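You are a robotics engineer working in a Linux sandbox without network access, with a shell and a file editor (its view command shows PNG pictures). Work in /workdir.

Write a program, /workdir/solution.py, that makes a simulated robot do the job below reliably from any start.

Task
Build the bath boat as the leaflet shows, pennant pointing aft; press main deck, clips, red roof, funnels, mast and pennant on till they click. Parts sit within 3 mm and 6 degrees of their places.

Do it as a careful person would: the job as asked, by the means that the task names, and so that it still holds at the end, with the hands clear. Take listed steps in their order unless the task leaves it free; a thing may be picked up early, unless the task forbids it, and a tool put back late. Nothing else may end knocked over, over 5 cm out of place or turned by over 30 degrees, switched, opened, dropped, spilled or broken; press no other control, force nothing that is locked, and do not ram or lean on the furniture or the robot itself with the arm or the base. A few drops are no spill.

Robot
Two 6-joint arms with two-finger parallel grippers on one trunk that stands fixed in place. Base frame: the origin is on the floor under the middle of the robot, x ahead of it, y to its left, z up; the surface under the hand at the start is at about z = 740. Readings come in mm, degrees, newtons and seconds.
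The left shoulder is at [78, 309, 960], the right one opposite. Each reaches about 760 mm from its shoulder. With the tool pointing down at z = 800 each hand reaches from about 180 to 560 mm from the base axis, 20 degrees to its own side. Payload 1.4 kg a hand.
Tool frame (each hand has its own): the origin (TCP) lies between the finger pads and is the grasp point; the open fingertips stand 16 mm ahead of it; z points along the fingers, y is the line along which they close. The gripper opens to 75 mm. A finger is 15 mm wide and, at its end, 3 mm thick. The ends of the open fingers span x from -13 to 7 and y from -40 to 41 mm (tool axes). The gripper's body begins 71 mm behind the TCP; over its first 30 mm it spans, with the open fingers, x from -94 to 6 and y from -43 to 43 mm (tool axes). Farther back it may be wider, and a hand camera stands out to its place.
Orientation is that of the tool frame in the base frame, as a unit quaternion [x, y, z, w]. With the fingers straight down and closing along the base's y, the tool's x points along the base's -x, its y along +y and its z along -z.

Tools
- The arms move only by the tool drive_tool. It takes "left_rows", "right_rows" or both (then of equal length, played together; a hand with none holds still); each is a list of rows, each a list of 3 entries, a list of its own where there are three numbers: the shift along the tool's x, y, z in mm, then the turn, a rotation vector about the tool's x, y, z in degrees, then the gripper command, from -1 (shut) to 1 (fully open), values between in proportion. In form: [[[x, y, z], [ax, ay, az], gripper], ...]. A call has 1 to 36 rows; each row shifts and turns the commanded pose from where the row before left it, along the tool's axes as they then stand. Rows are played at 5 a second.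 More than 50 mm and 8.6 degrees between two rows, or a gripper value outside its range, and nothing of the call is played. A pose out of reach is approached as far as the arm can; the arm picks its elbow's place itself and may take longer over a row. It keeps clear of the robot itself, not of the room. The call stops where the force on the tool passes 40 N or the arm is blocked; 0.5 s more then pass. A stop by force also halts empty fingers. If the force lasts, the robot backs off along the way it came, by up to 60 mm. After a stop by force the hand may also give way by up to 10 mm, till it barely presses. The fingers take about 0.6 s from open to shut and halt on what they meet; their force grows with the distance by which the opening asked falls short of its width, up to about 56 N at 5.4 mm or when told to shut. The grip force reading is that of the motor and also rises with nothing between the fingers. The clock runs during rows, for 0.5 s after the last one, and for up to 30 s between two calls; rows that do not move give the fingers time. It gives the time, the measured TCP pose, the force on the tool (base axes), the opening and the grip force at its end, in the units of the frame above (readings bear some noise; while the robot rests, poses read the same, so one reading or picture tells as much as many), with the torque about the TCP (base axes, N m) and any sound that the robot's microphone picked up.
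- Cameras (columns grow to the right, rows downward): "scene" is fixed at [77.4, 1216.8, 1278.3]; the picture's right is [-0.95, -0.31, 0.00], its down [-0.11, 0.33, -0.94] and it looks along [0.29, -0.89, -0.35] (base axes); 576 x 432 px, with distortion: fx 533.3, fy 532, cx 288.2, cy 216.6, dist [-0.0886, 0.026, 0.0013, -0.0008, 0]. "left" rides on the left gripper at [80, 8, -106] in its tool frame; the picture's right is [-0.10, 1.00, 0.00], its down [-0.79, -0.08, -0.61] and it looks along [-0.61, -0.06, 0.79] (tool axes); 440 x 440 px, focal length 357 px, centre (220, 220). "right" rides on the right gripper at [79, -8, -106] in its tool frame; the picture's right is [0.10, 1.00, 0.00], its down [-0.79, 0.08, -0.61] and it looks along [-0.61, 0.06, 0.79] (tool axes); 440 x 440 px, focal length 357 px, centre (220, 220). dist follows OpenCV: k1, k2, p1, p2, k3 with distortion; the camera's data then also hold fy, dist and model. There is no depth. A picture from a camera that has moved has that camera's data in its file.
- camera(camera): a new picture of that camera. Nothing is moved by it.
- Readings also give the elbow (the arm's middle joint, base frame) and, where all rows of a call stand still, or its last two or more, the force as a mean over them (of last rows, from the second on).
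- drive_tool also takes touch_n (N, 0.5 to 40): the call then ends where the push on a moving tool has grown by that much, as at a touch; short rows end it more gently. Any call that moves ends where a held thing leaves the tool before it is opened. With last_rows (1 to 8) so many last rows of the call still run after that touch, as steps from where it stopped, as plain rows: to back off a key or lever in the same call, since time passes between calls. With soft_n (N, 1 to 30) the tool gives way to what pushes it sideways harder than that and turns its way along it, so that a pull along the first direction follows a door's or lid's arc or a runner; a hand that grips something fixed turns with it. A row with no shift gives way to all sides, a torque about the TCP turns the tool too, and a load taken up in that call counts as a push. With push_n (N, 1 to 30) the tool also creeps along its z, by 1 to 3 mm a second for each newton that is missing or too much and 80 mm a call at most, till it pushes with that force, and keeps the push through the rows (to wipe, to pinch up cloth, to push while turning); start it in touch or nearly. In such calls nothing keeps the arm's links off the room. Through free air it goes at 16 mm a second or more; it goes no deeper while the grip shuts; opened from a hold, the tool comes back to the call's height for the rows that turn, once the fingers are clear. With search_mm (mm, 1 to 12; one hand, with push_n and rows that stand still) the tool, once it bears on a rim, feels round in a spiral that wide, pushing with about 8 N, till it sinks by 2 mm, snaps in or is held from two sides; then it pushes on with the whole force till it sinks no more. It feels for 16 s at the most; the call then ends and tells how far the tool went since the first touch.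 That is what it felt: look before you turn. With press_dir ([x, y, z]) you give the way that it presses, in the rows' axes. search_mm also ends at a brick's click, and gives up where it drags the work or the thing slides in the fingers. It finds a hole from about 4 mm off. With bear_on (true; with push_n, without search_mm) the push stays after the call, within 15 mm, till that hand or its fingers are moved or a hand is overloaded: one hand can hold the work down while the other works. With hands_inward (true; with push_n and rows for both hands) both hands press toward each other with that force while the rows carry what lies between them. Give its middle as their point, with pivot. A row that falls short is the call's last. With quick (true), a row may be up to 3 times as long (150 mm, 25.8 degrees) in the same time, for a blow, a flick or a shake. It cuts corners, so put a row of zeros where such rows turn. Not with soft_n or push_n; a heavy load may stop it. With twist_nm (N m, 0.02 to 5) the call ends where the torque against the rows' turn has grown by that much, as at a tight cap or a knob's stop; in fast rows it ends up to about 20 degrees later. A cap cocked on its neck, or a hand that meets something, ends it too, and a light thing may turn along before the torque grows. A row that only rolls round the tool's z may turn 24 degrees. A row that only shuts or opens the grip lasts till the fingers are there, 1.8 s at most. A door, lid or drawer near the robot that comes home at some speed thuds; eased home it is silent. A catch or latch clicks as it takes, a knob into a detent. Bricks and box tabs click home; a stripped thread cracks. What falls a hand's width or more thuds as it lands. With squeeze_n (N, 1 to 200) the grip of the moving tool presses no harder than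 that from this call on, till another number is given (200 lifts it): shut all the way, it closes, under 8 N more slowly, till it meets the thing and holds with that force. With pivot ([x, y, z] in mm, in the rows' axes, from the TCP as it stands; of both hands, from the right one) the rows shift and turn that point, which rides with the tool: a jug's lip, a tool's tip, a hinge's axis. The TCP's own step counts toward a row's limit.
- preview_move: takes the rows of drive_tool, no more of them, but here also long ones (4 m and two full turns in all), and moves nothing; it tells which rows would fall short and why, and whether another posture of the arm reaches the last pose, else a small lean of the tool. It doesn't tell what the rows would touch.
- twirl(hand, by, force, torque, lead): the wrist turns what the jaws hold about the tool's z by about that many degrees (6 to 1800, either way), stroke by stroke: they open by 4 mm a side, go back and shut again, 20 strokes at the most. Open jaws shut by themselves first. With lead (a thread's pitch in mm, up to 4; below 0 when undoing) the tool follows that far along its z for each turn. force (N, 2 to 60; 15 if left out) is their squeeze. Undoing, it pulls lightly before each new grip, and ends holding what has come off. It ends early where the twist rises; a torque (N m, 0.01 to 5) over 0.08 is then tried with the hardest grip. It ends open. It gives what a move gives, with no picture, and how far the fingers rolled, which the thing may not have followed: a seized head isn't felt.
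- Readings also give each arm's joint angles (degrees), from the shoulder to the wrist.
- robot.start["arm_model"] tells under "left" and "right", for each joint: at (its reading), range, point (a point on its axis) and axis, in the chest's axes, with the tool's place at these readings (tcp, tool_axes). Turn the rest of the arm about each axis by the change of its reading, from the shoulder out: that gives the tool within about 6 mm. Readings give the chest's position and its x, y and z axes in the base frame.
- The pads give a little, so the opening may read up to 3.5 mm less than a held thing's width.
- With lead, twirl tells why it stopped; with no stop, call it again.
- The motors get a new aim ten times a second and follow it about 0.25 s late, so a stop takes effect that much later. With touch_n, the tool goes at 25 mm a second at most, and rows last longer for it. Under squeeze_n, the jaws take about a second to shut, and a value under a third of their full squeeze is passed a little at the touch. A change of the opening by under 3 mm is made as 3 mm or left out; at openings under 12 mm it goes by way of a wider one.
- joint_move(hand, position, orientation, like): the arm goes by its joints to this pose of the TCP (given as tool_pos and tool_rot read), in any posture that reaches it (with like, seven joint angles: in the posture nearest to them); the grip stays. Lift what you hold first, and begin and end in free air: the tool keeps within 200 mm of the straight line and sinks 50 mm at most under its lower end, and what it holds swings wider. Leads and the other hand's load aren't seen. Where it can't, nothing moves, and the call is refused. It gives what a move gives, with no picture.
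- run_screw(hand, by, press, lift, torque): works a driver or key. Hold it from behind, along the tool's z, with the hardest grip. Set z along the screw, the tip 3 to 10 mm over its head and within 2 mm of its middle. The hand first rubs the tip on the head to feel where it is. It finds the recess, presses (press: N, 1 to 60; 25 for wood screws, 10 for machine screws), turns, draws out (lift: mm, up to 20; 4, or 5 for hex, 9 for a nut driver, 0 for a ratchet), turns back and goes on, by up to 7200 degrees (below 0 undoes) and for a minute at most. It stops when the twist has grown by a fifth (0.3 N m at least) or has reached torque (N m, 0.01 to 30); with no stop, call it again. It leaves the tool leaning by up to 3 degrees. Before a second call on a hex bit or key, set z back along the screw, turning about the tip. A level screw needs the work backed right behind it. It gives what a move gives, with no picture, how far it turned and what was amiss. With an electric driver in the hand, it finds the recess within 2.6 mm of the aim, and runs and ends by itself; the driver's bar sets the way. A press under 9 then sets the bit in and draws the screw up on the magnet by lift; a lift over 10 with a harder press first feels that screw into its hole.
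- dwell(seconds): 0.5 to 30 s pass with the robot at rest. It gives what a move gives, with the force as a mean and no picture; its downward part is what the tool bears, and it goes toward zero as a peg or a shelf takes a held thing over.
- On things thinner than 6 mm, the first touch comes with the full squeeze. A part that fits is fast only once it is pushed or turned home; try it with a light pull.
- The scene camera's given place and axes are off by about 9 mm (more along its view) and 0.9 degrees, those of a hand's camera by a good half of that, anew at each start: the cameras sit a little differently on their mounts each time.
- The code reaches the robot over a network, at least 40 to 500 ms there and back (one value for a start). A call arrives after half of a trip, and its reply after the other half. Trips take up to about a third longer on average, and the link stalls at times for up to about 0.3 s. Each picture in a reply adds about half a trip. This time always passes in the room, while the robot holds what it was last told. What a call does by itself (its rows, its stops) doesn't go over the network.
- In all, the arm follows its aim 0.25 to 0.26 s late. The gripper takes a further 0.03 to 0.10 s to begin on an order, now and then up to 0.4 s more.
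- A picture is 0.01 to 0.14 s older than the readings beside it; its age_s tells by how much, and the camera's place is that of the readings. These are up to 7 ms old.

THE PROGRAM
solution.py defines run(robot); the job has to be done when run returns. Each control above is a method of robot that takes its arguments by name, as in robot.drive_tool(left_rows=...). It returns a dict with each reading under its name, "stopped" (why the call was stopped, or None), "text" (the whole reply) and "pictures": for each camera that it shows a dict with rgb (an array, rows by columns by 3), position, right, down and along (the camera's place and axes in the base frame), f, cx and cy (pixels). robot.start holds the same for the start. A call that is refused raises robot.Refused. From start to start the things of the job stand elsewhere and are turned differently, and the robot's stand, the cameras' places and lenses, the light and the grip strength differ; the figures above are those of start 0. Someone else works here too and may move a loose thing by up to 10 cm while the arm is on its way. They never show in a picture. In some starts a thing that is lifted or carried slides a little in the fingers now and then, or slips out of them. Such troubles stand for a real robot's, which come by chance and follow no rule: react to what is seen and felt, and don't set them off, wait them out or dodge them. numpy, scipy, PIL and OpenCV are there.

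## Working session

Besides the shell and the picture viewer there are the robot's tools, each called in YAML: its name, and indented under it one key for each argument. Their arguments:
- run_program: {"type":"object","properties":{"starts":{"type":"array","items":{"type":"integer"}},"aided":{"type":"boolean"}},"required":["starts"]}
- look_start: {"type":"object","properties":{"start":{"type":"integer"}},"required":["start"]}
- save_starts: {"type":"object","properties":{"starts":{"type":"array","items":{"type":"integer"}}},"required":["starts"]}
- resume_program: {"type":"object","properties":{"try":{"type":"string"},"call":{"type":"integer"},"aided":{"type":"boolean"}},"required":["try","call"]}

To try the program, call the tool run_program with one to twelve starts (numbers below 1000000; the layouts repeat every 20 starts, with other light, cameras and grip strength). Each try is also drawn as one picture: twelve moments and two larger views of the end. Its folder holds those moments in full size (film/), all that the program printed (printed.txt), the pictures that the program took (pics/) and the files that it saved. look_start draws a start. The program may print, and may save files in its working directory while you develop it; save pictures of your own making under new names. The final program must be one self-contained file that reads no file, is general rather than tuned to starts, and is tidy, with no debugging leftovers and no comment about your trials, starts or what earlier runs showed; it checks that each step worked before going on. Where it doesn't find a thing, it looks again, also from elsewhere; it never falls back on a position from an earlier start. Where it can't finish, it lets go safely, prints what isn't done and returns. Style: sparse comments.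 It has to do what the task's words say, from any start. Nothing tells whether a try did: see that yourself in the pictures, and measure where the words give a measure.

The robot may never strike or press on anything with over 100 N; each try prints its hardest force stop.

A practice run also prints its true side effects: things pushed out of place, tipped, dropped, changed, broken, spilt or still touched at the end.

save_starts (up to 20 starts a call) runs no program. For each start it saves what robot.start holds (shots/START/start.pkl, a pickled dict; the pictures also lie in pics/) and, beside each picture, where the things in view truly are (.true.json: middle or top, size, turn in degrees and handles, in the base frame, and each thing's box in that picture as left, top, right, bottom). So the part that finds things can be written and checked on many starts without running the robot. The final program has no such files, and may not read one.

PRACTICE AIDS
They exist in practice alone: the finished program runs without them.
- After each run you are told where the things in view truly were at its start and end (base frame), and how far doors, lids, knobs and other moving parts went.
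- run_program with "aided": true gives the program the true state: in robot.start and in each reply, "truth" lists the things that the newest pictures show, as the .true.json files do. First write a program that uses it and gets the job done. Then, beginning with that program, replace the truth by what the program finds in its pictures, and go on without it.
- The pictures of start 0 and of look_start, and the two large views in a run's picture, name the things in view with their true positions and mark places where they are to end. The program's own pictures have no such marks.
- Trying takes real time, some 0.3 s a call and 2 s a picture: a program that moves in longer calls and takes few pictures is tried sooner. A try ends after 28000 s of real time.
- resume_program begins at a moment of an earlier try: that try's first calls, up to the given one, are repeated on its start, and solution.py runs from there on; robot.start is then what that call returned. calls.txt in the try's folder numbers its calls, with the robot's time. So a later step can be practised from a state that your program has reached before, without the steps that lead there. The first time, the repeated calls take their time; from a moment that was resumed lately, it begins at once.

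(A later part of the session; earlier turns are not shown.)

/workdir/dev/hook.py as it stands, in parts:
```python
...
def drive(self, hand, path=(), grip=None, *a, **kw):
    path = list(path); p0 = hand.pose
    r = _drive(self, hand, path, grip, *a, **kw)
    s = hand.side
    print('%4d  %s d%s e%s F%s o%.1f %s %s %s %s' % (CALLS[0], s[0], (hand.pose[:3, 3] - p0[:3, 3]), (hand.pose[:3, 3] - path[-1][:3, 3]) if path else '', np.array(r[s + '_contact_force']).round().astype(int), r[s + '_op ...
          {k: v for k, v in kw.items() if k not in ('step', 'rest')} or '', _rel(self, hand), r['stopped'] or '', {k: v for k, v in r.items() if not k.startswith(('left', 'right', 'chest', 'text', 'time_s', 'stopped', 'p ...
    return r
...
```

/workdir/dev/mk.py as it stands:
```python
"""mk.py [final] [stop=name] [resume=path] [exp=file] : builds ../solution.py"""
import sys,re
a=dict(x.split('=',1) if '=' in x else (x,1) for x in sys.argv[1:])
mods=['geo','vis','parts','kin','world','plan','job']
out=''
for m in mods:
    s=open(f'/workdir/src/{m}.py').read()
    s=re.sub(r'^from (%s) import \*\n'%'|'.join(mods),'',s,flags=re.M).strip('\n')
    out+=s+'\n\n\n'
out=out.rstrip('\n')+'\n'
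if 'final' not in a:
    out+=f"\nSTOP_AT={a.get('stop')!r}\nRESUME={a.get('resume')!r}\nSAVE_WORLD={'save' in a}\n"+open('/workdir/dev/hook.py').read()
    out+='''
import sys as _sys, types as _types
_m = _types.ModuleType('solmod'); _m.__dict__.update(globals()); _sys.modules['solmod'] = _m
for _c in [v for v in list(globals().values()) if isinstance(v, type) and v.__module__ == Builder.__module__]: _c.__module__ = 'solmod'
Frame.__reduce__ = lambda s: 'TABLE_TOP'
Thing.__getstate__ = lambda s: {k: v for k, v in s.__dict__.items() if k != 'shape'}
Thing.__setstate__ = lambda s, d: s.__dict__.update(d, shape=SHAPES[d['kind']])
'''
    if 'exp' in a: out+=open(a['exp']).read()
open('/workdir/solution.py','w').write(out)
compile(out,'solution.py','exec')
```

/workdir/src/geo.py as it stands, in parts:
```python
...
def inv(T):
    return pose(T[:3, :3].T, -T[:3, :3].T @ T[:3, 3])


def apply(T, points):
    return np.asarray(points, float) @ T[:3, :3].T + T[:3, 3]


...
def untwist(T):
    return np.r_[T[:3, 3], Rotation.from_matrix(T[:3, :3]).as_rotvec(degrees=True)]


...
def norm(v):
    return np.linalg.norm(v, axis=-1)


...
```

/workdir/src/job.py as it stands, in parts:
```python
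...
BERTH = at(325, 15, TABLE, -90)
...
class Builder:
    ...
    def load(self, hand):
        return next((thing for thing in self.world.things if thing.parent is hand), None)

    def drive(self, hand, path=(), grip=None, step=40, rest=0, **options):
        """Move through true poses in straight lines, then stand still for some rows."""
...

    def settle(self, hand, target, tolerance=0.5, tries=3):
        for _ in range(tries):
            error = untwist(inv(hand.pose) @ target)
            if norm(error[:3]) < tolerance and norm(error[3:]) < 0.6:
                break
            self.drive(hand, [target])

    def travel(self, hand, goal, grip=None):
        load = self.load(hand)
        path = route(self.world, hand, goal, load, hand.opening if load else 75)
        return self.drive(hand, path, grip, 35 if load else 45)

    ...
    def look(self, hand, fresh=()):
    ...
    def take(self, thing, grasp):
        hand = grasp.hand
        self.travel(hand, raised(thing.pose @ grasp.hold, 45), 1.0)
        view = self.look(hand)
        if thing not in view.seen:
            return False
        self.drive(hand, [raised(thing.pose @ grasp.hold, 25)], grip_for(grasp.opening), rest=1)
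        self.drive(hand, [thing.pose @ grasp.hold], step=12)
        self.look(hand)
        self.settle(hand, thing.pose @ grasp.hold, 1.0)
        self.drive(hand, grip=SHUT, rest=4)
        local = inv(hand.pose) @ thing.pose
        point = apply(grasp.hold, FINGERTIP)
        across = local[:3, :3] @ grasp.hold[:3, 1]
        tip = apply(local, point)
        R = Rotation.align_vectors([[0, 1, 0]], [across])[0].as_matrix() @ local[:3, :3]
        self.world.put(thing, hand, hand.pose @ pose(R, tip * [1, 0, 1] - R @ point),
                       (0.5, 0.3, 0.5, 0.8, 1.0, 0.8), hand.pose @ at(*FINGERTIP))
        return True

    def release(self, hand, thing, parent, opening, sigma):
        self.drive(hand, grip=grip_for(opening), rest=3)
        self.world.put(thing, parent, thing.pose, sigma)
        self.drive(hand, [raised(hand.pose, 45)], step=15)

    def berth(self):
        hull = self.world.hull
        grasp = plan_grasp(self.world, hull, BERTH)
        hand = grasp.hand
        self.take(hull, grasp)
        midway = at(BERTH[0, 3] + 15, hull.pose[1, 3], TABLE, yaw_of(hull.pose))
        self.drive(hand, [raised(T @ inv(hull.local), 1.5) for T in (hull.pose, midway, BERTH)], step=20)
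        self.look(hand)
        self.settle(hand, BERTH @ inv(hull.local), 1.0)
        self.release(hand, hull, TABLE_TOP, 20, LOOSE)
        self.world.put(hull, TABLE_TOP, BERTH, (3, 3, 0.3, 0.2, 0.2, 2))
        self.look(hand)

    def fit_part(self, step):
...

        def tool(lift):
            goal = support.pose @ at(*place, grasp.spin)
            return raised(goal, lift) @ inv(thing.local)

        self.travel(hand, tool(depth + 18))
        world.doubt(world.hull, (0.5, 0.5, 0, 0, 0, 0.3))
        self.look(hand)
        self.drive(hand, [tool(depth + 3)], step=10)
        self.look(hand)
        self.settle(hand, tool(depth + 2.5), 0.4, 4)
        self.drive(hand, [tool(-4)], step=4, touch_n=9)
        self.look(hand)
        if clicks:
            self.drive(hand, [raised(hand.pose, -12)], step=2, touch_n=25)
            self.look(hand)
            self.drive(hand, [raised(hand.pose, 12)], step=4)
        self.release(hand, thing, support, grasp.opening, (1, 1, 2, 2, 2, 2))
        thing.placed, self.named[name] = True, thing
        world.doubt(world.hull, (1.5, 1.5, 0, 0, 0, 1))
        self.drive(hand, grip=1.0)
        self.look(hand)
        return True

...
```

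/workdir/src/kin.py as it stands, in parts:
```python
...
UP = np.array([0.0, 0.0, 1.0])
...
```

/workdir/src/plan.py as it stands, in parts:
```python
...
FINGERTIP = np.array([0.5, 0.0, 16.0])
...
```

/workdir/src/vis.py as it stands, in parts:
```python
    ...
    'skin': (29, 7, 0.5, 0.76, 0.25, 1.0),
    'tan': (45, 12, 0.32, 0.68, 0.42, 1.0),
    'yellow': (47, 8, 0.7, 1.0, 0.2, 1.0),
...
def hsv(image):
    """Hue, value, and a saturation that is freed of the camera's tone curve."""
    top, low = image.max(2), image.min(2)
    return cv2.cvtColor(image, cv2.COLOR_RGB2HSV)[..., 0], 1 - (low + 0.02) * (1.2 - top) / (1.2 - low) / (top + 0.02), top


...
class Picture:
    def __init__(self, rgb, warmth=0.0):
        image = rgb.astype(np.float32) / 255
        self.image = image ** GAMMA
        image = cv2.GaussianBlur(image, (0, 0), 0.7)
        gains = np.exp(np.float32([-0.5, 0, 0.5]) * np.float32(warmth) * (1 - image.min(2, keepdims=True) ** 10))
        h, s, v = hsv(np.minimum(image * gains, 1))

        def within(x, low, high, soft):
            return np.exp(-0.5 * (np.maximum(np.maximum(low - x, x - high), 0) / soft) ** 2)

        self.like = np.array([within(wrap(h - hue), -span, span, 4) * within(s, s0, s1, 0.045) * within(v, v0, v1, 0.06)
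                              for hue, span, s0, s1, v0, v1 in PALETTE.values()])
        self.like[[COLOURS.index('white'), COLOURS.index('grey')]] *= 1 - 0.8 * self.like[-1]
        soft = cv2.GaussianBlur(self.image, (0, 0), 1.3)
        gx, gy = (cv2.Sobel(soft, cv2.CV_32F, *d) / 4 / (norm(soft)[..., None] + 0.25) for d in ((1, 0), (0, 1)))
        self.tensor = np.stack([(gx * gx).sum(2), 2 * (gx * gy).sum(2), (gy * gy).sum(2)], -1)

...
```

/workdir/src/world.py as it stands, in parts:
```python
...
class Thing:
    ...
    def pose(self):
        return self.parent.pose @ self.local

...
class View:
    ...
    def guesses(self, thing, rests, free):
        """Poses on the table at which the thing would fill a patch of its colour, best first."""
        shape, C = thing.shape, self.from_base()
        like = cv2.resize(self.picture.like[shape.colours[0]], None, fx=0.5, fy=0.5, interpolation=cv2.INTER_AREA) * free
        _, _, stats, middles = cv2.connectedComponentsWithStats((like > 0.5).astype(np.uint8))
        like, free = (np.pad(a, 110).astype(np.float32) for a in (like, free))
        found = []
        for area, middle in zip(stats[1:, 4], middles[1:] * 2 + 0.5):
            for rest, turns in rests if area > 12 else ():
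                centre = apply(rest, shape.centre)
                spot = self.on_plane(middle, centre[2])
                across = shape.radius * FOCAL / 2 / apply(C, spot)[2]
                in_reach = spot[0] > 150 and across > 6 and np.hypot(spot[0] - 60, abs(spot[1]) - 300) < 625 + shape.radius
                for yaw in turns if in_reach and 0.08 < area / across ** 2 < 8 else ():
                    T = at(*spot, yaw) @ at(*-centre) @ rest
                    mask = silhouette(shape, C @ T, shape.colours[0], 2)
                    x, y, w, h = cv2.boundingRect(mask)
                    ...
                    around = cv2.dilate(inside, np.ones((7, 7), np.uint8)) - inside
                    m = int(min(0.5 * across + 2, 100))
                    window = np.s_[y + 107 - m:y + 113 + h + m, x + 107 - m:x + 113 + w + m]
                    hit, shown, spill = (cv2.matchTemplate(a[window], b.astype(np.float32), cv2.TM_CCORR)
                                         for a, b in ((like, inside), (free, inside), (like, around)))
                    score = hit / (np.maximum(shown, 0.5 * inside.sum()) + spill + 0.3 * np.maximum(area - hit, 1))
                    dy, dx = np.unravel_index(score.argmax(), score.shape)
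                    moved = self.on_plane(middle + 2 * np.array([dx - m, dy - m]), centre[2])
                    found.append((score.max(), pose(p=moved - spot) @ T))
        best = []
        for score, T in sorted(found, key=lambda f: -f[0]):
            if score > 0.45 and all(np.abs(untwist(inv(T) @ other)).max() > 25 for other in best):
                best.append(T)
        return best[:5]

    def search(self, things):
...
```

View /tmp/m.png

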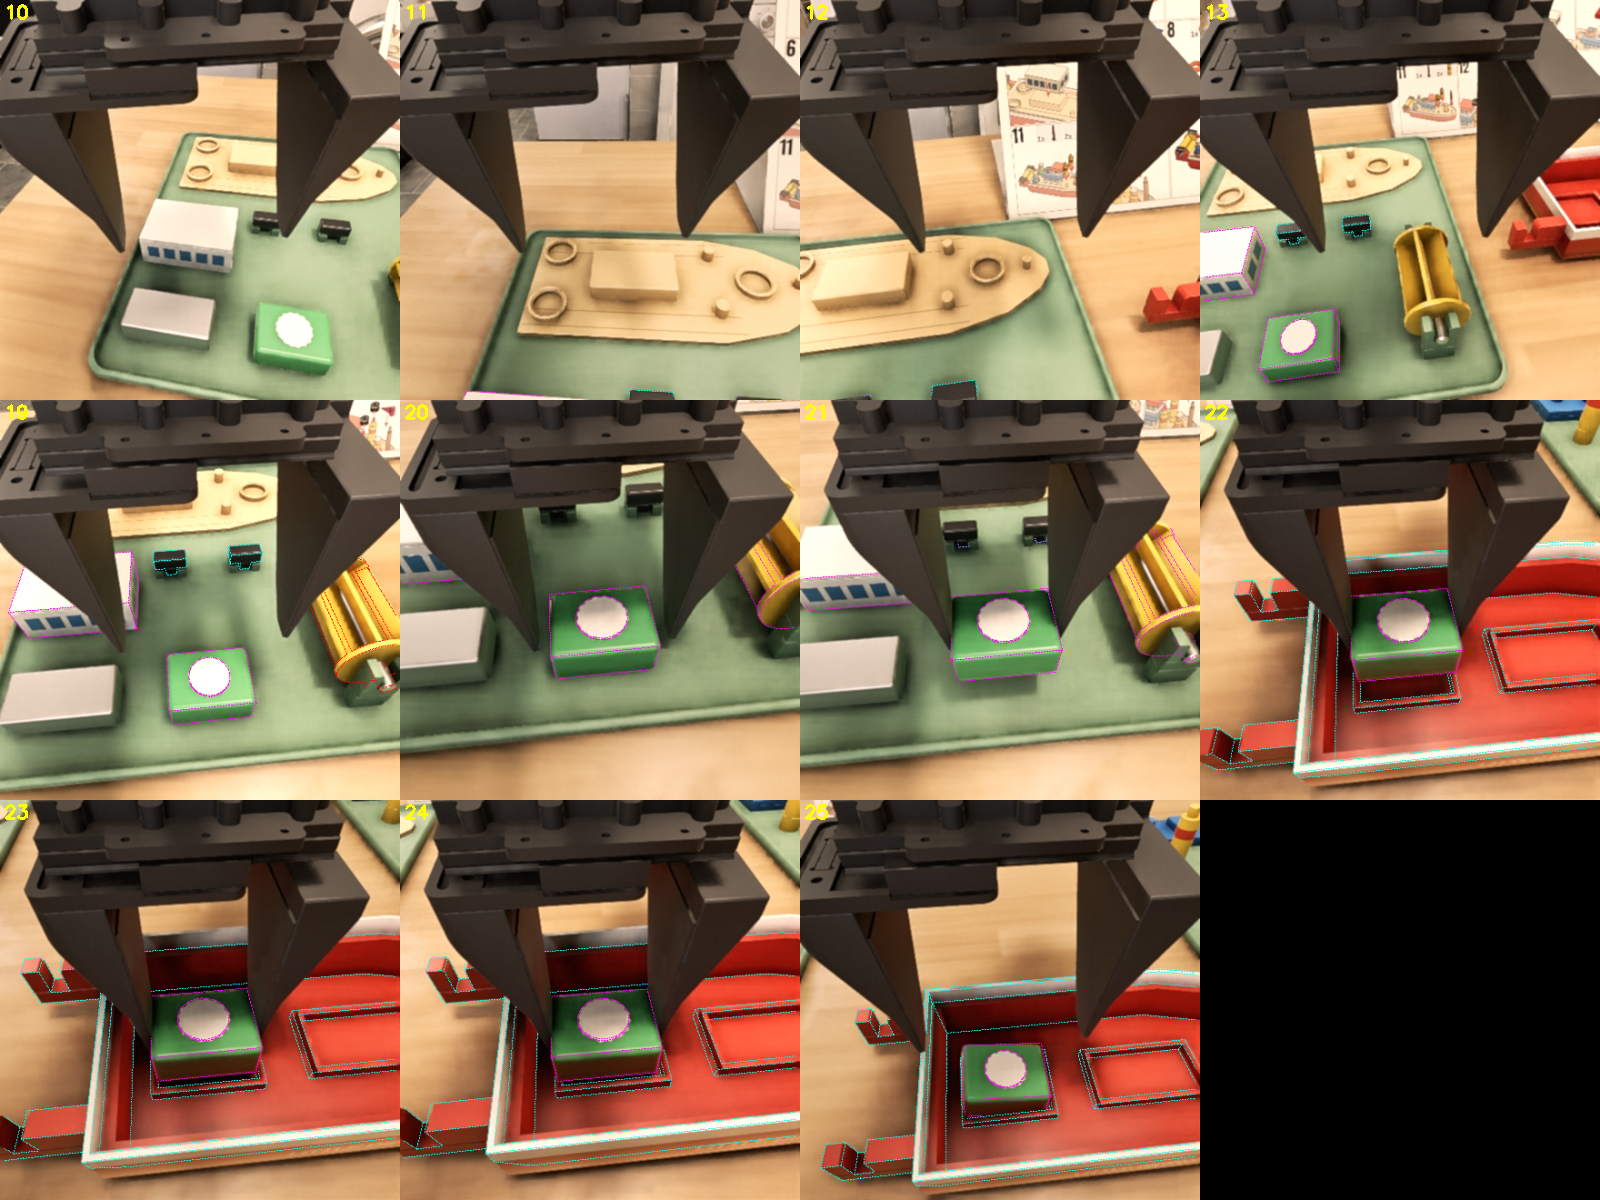

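```bash
cd /workdir; mkdir -p dev/old; mv dev/{ba*.py,ba*.pkl,base.py,cams0.pkl,fing.*,geo.py,kin0.py,kin1.py,pm.py,pred.pkl,rect.py,vis.py,vis0.py,t3.*,t4.py} dev/old/; rm -rf dev/__pycache__; export OMP_NUM_THREADS=1 OPENBLAS_NUM_THREADS=1; python3 dev/t6.py 009 10:ballast 10:deck 11:deck 12:deck 13:wheel 19:ballast
```

```text
10:ballast warmth 0.24386559426784515
  guess [538.7  679.64 744.6 ] -180.0 -> [538.69 678.26 743.74] -177 score 0.78 41 share 0.48
  guess [548.62 680.03 744.6 ] -9.999999999999998 -> [548.46 679.18 744.  ] -7 score 0.41 38 share 0.46
  guess [552.66 695.14 744.6 ] -109.99999999999999 -> [552.69 694.73 744.39] -109 score 0.24 48 share 0.38
  guess [551.61 682.27 744.6 ] -150.0 -> [553.53 682.12 745.55] -149 score 0.18 44 share 0.49
  guess [549.23 694.9  744.6 ] -80.0 -> [549.79 693.87 744.23] -84 score 0.39 45 share 0.38
10:deck warmth 0.24386559426784515
  guess [426.85 564.04 744.6 ] -160.0 -> [427.61 564.37 745.01] -159 score 0.09 282 share 0.72
  guess [427.21 565.73 744.6 ] 19.999999999999996 -> [427.63 565.66 744.66] 18 score 0.07 249 share 0.57
  guess [429.34 555.44 744.6 ] -9.999999999999998 -> [430.63 557.31 745.57] -9 score 0.13 254 share 0.52
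  guess [425.14 572.58 744.6 ] -130.0 -> [426.8  570.99 744.74] -127 score 0.06 268 share 0.69
  guess [427.44 561.34 744.6 ] 170.0 -> [428.01 561.46 744.82] 177 score 0.10 270 share 0.66
11:deck warmth 0.24390780925750732
  guess [600.87 554.13 744.6 ] -170.0 -> [601.1  553.09 744.34] -169 score 0.10 277 share 0.70
  guess [601.73 551.17 744.6 ] 0.0 -> [601.85 549.29 744.14] 0 score 0.21 250 share 0.54
  guess [645.55 571.78 744.6 ] 9.999999999999998 -> [645.07 568.47 743.64] 15 score 0.06 321 share 0.72
  guess [848.43 350.12 744.6 ] 140.0 -> [850.09 350.63 746.15] 137 score 0.08 151 share 0.56
  guess [756.61 350.24 744.6 ] -89.99999999999999 -> [750.92 349.79 740.97] -88 score 0.14 312 share 0.80
12:deck warmth 0.23672978579998016
  guess [870.38 334.85 744.6 ] 0.0 -> [867.7  329.05 741.56] 5 score 0.15 188 share 0.61
  guess [782.83 495.51 744.6 ] -119.99999999999999 -> [780.23 495.07 742.74] -127 score 0.08 130 share 0.46
  guess [847.54 334.36 744.6 ] -170.0 -> [843.22 331.11 741.23] -165 score 0.08 164 share 0.57
  guess [750.84 494.48 744.6 ] 90.00000000000001 -> [749.37 494.58 743.69] 88 score 0.16 113 share 0.38
  guess [825.94 355.11 744.6 ] -150.0 -> [820.96 355.52 740.62] -158 score 0.08 143 share 0.54
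13:wheel warmth 0.2407148778438568
  guess [450.7  270.91 774.4 ] -89.99999999999999 -> [451.03 271.06 773.76] -89 score 0.61 383 share 1.00
  guess [452.45 271.94 774.4 ] -119.99999999999999 -> [453.3  278.38 774.06] -118 score 0.22 354 share 1.00
  guess [451.67 266.62 774.4 ] -59.99999999999999 -> [452.69 262.75 774.26] -61 score 0.24 399 share 1.00
  guess [452.65 273.28 774.4 ] -119.99999999999999 -> [452.25 274.72 774.5 ] -119 score 0.21 383 share 1.00
  guess [450.31 268.26 774.4 ] -59.99999999999999 -> [451.96 264.33 775.32] -61 score 0.23 363 share 1.00
19:ballast warmth 0.23961679637432098
  guess [427.92 457.92 744.6 ] -89.99999999999999 -> [422.69 453.95 744.06] -90 score 0.64 212 share 1.00
  guess [507.68 476.2  744.6 ] -89.99999999999999 -> [502.36 472.33 740.66] -90 score 0.48 117 share 0.56
  guess [508.4  483.12 744.6 ] -180.0 -> [512.61 483.51 746.95] -180 score 0.51 115 share 0.54
  guess [509.53 476.56 744.6 ] -59.99999999999999 -> [504.58 474.44 741.72] -58 score 0.32 108 share 0.56
  guess [509.96 480.73 744.6 ] -9.999999999999998 -> [512.22 480.64 745.48] -9 score 0.30 117 share 0.52mv: cannot stat 'dev/base.py': No such file or directory
```

View /tmp/m.png

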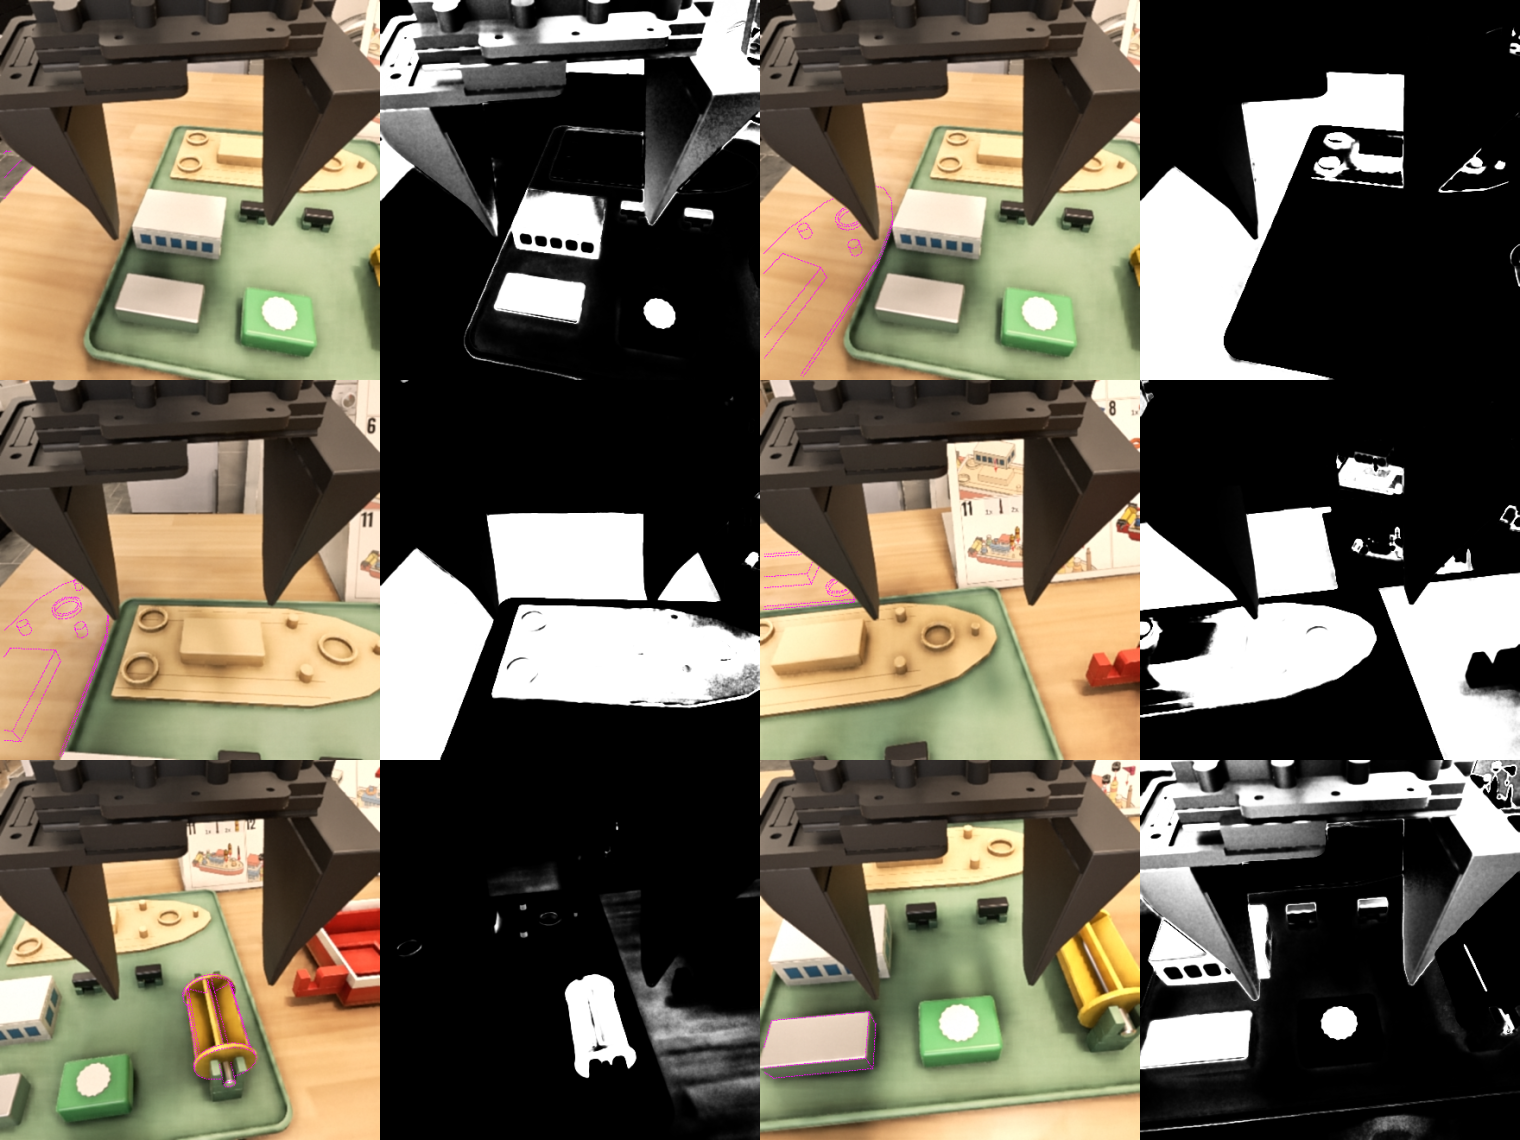

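```bash
cd /workdir; export OMP_NUM_THREADS=1 OPENBLAS_NUM_THREADS=1; cat > /tmp/c.py <<'EOF'
import sys; sys.path.insert(0,'/workdir/src'); sys.path.insert(0,'/workdir/dev')
import pickle,glob
from dbg import *
np.set_printoptions(precision=2,suppress=True,linewidth=200)
L=pickle.load(open('/workdir/runs/009_start0/log.pkl','rb'))
for i,pts in ((10,[(240,175),(330,178),(60,230),(220,100)]),(11,[(200,290),(340,290),(220,180),(40,260)]),(12,[(30,260),(180,250),(330,350),(160,170)])):
    l=L[i]; rgb=cv2.imdecode(l['rgb'],1)[::-1,::-1]; image=cv2.GaussianBlur(rgb.astype(np.float32)/255,(0,0),1.5)
    gains = np.exp(np.float32([-0.5, 0, 0.5]) * np.float32(l['warmth']) * (1 - image.min(2, keepdims=True) ** 10))
    h,s,v=hsv(np.minimum(image*gains,1))
    for x,y in pts: x=int(x*440/380);y=int(y*440/380); print(i,rgb[y,x],np.array([h[y,x],s[y,x],v[y,x]]))
EOF
python3 /tmp/c.py
```

```text
10 [255 240 179] [77.2   0.46  0.93]
10 [255 245 188] [90.65  0.45  0.96]
10 [236 187 133] [38.18  0.55  0.82]
10 [248 200 142] [40.35  0.56  0.87]
11 [191 144  90] [38.08  0.59  0.65]
11 [252 210 151] [46.31  0.52  0.87]
11 [223 175 119] [38.08  0.57  0.77]
11 [229 186 137] [38.26  0.48  0.79]
12 [254 246 197] [102.94   0.37   0.97]
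12 [155 114  70] [36.08  0.56  0.52]
12 [255 200 136] [38.24  0.64  0.88]
12 [255 206 148] [40.16  0.58  0.88]
```

```bash
cd /workdir; export OMP_NUM_THREADS=1 OPENBLAS_NUM_THREADS=1; python3 - <<'EOF'
import re
p='src/vis.py'; s=open(p).read()
s=s.replace("""        h, s, v = hsv(np.minimum(image * gains, 1))
""","""        balanced = np.minimum(image * gains, 1)
        h, s, v = hsv(np.where(image > 0.97, balanced.max(2, keepdims=True), balanced))
""")
s=s.replace("'tan': (45, 12, 0.32, 0.68, 0.42, 1.0)","'tan': (47, 14, 0.3, 0.68, 0.42, 1.0)")
open(p,'w').write(s)
p='src/world.py'; s=open(p).read()
s=s.replace("""        for area, middle in zip(stats[1:, 4], middles[1:] * 2 + 0.5):
""","""        for patch, (area, middle) in enumerate(zip(stats[1:, 4], middles[1:] * 2 + 0.5)):
""")
s=s.replace("found.append((score.max(), pose(p=moved - spot) @ T))","found.append((score.max(), patch, pose(p=moved - spot) @ T))")
s=s.replace("""        for score, T in sorted(found, key=lambda f: -f[0]):
            if score > 0.45 and all(np.abs(untwist(inv(T) @ other)).max() > 25 for other in best):
                best.append(T)
        return best[:5]
""","""        for score, patch, T in sorted(found, key=lambda f: -f[0]):
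            rivals = [other for origin, other in best if origin == patch]
            if score > 0.4 and len(rivals) < 4 and all(np.abs(untwist(inv(T) @ other)).max() > 25 for other in rivals):
                best.append((patch, T))
        return [T for _, T in best[:20]]
""")
open(p,'w').write(s)
EOF
python3 dev/t6.py 009 10:ballast 10:deck 11:deck 12:deck 13:deck | awk '$0!~/score 0.[0-3]/'
```

```text
10:ballast warmth 0.24386559426784515
  guess [538.7  679.64 744.6 ] -180.0 -> [538.69 678.26 743.74] -177 score 0.78 41 share 0.48
  guess [548.62 680.03 744.6 ] -9.999999999999998 -> [548.46 679.18 744.  ] -7 score 0.41 38 share 0.46
  guess [424.84 453.05 744.6 ] -89.99999999999999 -> [422.33 451.81 744.86] -88 score 0.60 191 share 1.00
  guess [726.29 246.99 744.6 ] -19.999999999999996 -> [727.16 246.67 745.53] -20 score 0.66 18 share 0.20
  guess [703.82 249.13 744.6 ] -100.0 -> [706.53 248.63 747.32] -100 score 0.62 22 share 0.23
  guess [721.19 250.07 744.6 ] -180.0 -> [723.8  250.12 747.04] 178 score 0.47 23 share 0.28
  guess [515.86 449.34 744.6 ] -80.0 -> [519.14 449.28 746.54] -88 score 0.43 153 share 1.00
10:deck warmth 0.24386559426784515
  guess [632.12 376.19 744.6 ] -89.99999999999999 -> [630.75 374.47 743.65] -88 score 0.82 252 share 0.69
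  guess [639.79 359.43 744.6 ] -89.99999999999999 -> [634.64 372.26 740.98] -87 score 0.77 249 share 0.67
11:deck warmth 0.24390780925750732
  guess [622.52 355.61 744.6 ] -89.99999999999999 -> [624.06 358.73 746.47] -90 score 0.82 483 share 0.93
12:deck warmth 0.23672978579998016
  guess [627.09 366.53 744.6 ] -89.99999999999999 -> [626.88 361.05 746.24] -90 score 0.80 376 share 0.82
13:deck warmth 0.2407148778438568
  guess [631.86 362.6  744.6 ] -89.99999999999999 -> [627.66 361.09 744.66] -90 score 0.85 253 share 0.57
```

View /tmp/m.png

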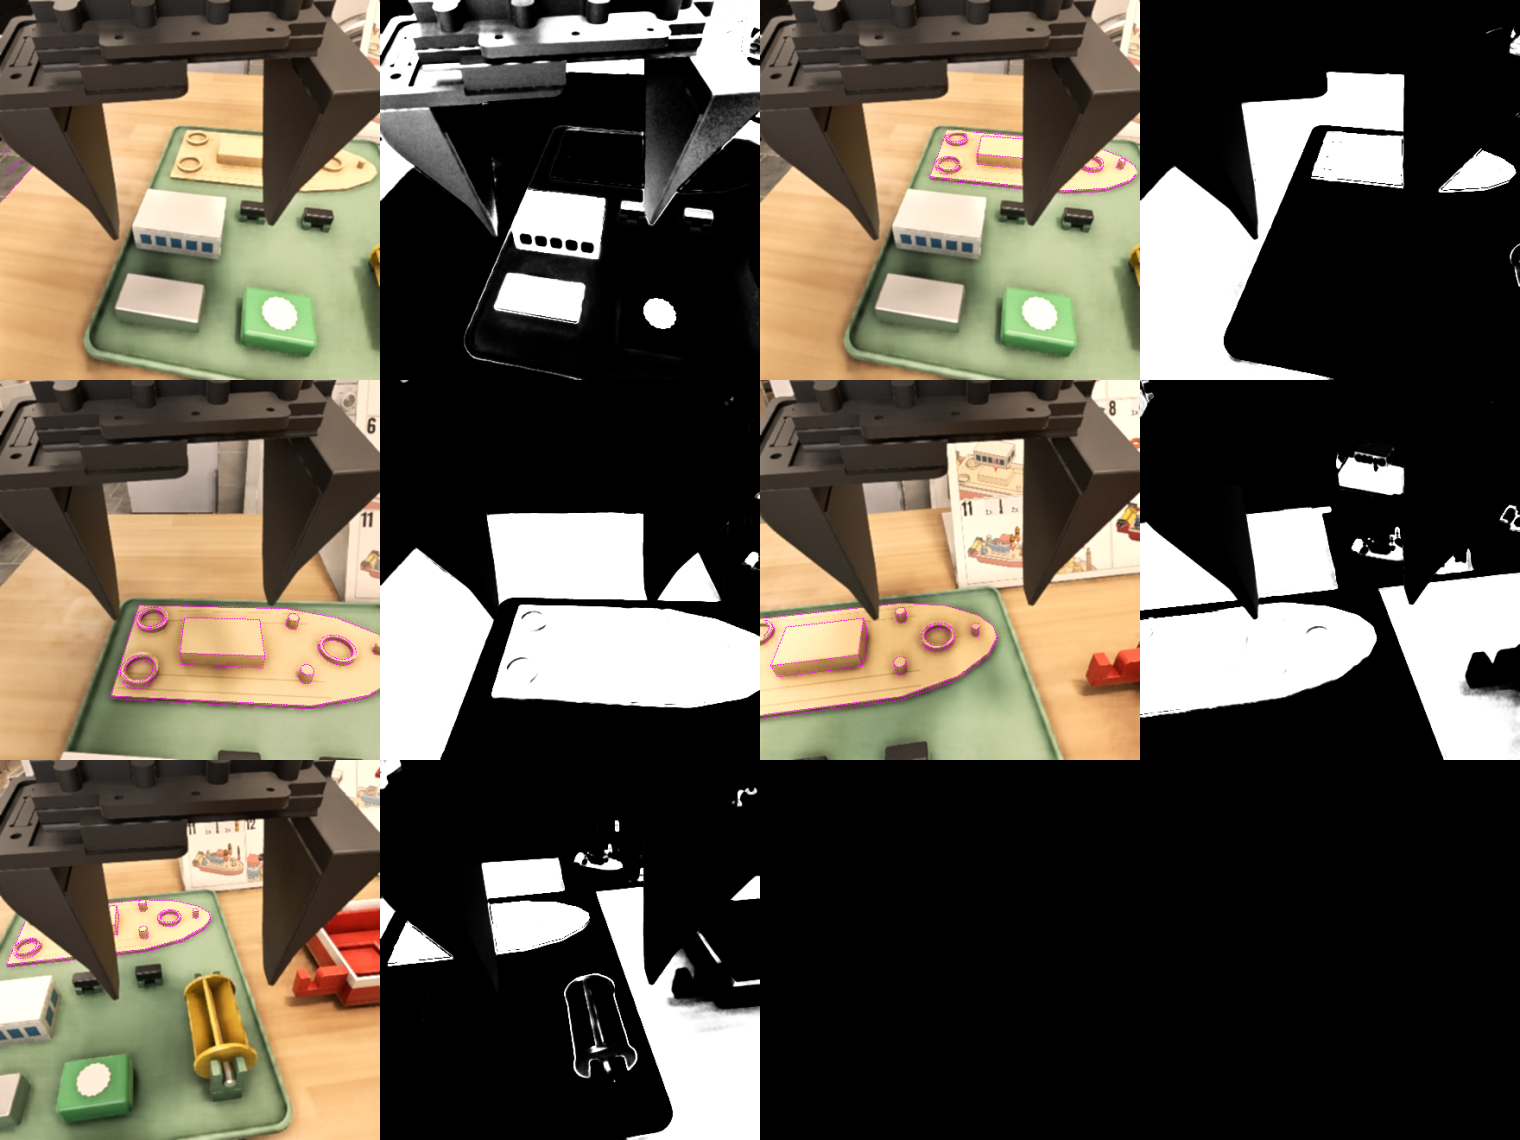

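```bash
cd /workdir; python3 - <<'EOF'
p='src/job.py'; s=open(p).read()
old=s[s.index("    def settle("):s.index("    def travel(")]
new='''    def nudge(self, hand, shift, step=3.0, rest=0, **options):
        """Shift the arm's aim along the base's axes, whatever holds the hand back."""
        return self.drive(hand, [pose(p=shift) @ hand.pose], step=step, rest=rest, **options)

    def settle(self, hand, target, point=FINGERTIP, tolerance=0.6, tries=5):
        for _ in range(tries):
            miss = apply(target, point) - apply(hand.pose, point)
            if norm(untwist(inv(hand.pose) @ target)[3:]) > 1.0:
                self.drive(hand, [target])
            elif norm(miss * [1, 1, 0.4]) > tolerance:
                self.nudge(hand, 0.7 * miss)
            else:
                break

'''
s=s.replace(old,new)
s=s.replace("self.settle(hand, thing.pose @ grasp.hold, 1.0)","self.settle(hand, thing.pose @ grasp.hold, tolerance=1.0)")
s=s.replace("        self.settle(hand, BERTH @ inv(hull.local), 1.0)\n","")
old=s[s.index("        self.drive(hand, [tool(depth + 3)], step=10)"):s.index("        self.release(hand, thing, support")]
new='''        self.drive(hand, [tool(depth + 4)], step=10)
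        self.look(hand)
        self.settle(hand, tool(depth + 2.5), thing.local[:3, 3], 0.5, 6)

        def height():
            return thing.pose[2, 3] - apply(support.pose, place)[2]

        aim = height()
        for level in (max(depth - 5, -2), -3):
            self.nudge(hand, (0, 0, level - aim), rest=2)
            aim = level
            if level > -3 and height() > depth - 2:
                self.look(hand)
                self.drive(hand, rest=2, push_n=8, search_mm=4, press_dir=(-UP @ hand.pose[:3, :3]).tolist())
                print(self.reply['text'][:700])
                aim = height() - 4
                self.look(hand)
        self.look(hand)
        if clicks:
            for _ in range(6):
                self.nudge(hand, (0, 0, -3), rest=2)
                aim -= 3
                if 'click' in self.reply['text'] or self.reply[hand.side + '_contact_force'][2] > 28:
                    break
            print(self.reply['text'][:300], '...', self.reply['text'][-300:])
            self.look(hand)
        self.nudge(hand, (0, 0, height() - aim - 1))
'''
s=s.replace(old,new)
open(p,'w').write(s)
p='dev/hook.py'; s=open(p).read()
s=s.replace("r['stopped'] or '', {k","(r['stopped'] or '')[:150], {k")
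open(p,'w').write(s)
EOF
python3 dev/mk.py save stop="cabin"
```

```text
(no output)
```

run_program:
  starts: [0]

```text
start 0: the program ran to its end; ended at 257 s after 220 calls; force stops 0; side effects: none; picture: runs/011_start0/film.png
truly, at the start (base frame, mm): boat hull middle [522.0, 53.0, 762.0], turned -91.0 degrees; ballast weight middle [423.0, 450.0, 755.0], turned -90.0 degrees; clockwork motor middle [423.0, 365.0, 757.0], turned -90.0 degrees; paddle wheel middle [450.0, 272.0, 775.0], turned -90.0 degrees; saloon cabin middle [500.0, 450.0, 760.0], turned -90.0 degrees; sun deck middle [645.0, -170.0, 757.0], turned -90.0 degrees; wheelhouse middle [645.0, -265.0, 758.0], turned -90.0 degrees; life ring middle [570.0, -340.0, 749.0], turned -90.0 degrees; funnel crown middle [495.0, -150.0, 752.0], turned -90.0 degrees; funnel crown middle [495.0, -210.0, 752.0], turned -90.0 degrees; blue sailor middle [423.0, -330.0, 767.0], turned -90.0 degrees; green sailor middle [423.0, -160.0, 767.0], turned -90.0 degrees; orange sailor middle [423.0, -245.0, 767.0], turned -90.0 degrees; boat deck middle [627.0, 363.0, 755.0], turned -90.0 degrees; axle clip middle [530.0, 385.0, 756.0], turned -90.0 degrees; axle clip middle [530.0, 325.0, 756.0], turned -90.0 degrees
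truly, at the end (base frame, mm): boat hull middle [329.0, 10.0, 762.0], turned -90.0 degrees; paddle wheel middle [329.0, 137.0, 770.0], turned -90.0 degrees; saloon cabin middle [500.0, 450.0, 760.0], turned -90.0 degrees; sun deck middle [645.0, -170.0, 757.0], turned -90.0 degrees; wheelhouse middle [645.0, -265.0, 758.0], turned -90.0 degrees; life ring middle [570.0, -340.0, 749.0], turned -90.0 degrees; funnel crown middle [495.0, -150.0, 752.0], turned -90.0 degrees; funnel crown middle [495.0, -210.0, 752.0], turned -90.0 degrees; blue sailor middle [423.0, -330.0, 767.0], turned -90.0 degrees; green sailor middle [423.0, -160.0, 767.0], turned -90.0 degrees; orange sailor middle [423.0, -245.0, 767.0], turned -90.0 degrees; boat deck middle [329.0, -11.0, 785.0], turned -90.0 degrees; axle clip middle [289.0, 138.0, 785.0], turned -91.0 degrees; axle clip middle [370.0, 137.0, 785.0], turned -89.0 degrees; wheelhouse roof middle [645.0, -340.0, 751.0], turned -90.0 degrees; funnel middle [570.0, -150.0, 778.0], turned -90.0 degrees
 [ 0.7 -0.2  9.6  0.1  0.3  0.1]  
 203  l d[-0.4  0.6 -0.5] e[-0.5  0.1 -0.5] F[ 0  1  1] o24.9  rel [ 0.2 -0.7  9.   0.   0.2  0.1]  
 204  l d[ 0.  0.  0.] e[-0.4 -0.1 -0.3] F[ 0  0  1] o24.9  rel [ 0.2 -0.7  9.   0.   0.2  0.1]  
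 205  l d[ 0.6  0.7 -0.7] e[ 0.1  0.6 -1. ] F[-1  1 -1] o24.9  rel [-0.6 -0.1  8.4  0.   0.4  0.3]  
 206  l d[ 1.1 -0.6 -5. ] e[ 1.1 -0.6  1.4] F[-1  0  0] o24.9  rel [-0.   0.9  3.4 -0.1  0.5  0.1]  
 207  l d[-0.4 -0.  -2.4] e[-0.4 -0.   2.6] F[  0   0  13] o24.9  rel [ 0.   0.6  1.   0.   0.4  0.1]  
 208 LOOK#63 l hull:53 deck:44 MISS['clip 6'] slip[ 0. -0.  0.  0.  0.  0.] rel [ 0.   0.8  1.2  0.1  0.4  0. ] 0.2s
 209  l d[-0.3  1.6 -1.8] e[-0.3  1.6  1.2] F[-2  2 17] o24.9  rel [-1.7  0.5 -0.6  0.2  0.7  0.1]  
 210  l d[-0.6  1.4 -2. ] e[-0.6  1.4  1. ] F[-2  2 22] o24.9  rel [-3.2 -0.1 -2.6  0.2  1.  -0. ]  
 211  l d[-0.6  1.3 -1.6] e[-0.6  1.3  1.4] F[-1  3 26] o24.9  rel [-4.6 -0.8 -4.2  0.   1.3  0.1]  
 212  l d[-0.9  0.8 -3.1] e[-0.9  0.8 -0.1] F[-1  4 27] o25.2  rel [-5.6 -1.8 -7.3 -0.3  1.6  0.1]  
 213  l d[-0.4  0.8 -2.2] e[-0.4  0.8  0.8] F[-2  6 28] o25.2  rel [-6.4 -2.3 -9.6 -0.4  1.7  0.2]  
 214  l d[-0.5  1.2 -2.3] e[-0.5  1.2  0.7] F[-2  6 34] o25.5  rel [ -7.7  -2.9 -11.9  -0.6   2.    0.1]  
time_s: 252.2
left_tool_pos: [278.2, 146.7, 788.9]
left_tool_rot: [-0.02, 0.995, 0.015, 0.096]
left_contact_force: [-1.7, 6.5, 33.6]
left_mean force: [-2.22, 6.38, 33.76]
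left_wrist_torque: [-0.61, -0.03, 0.06]
left_opening: 25.5
left_gripper_force: 55.6
left_joint angles: [34.3, 15.8, 0.0, 133.6, 2 ... 75.1
right_gripper_force: 0.0
right_joint angles: [-10.6, 7.9, 0.0, 108.2, 61.2, 91.5, -11.4]
right_elbow: [115.0, -309.9, 1221.9]
left joints allow a turn about the tool's z of: [160.0, -80.0]
chest position: [-0.4, -0.3, 960.1]
chest axes: [[1.0, 0.0, 0.0003], [0.0, 1.0, 0.0], [-0.0003, 0.0, 1.0]]
 215 LOOK#64 l  MISS['wheel 4'] slip[ 0. -0.  0.  0.  0.  0.] rel [ -7.7  -2.9 -11.9  -0.6   2.    0.1] 0.2s
 216  l d[ 2.4 -2.   4.1] e[ 2.4 -2.  -4.1] F[-1  3 18] o25.5  rel [-5.4 -0.4 -7.7 -0.2  1.3 -0. ]  
 217  l d[-0.2  1.8  0.6] e F[-1  3 17] o39.1  rel [-7.5 -0.6 -7.1 -0.2  2.  -0.2]  
 218  l d[ 0.1 -4.2 39.9] e[ 0.1 -4.2 -5.1] F[ 0  0 -1] o39.4    
 219  l d[-0.1 -0.3 -0.2] e F[ 0  0  1] o75.1    
 220 LOOK#65 l hull:59 wheel:47 clip:74 MISS['clip 6']   0.2s
   PLACED starboard clip [-7.5 -0.6 -7.1 -0.2  2.  -0.2] hull [ 327.6   11.8  740.4] -90.3
```

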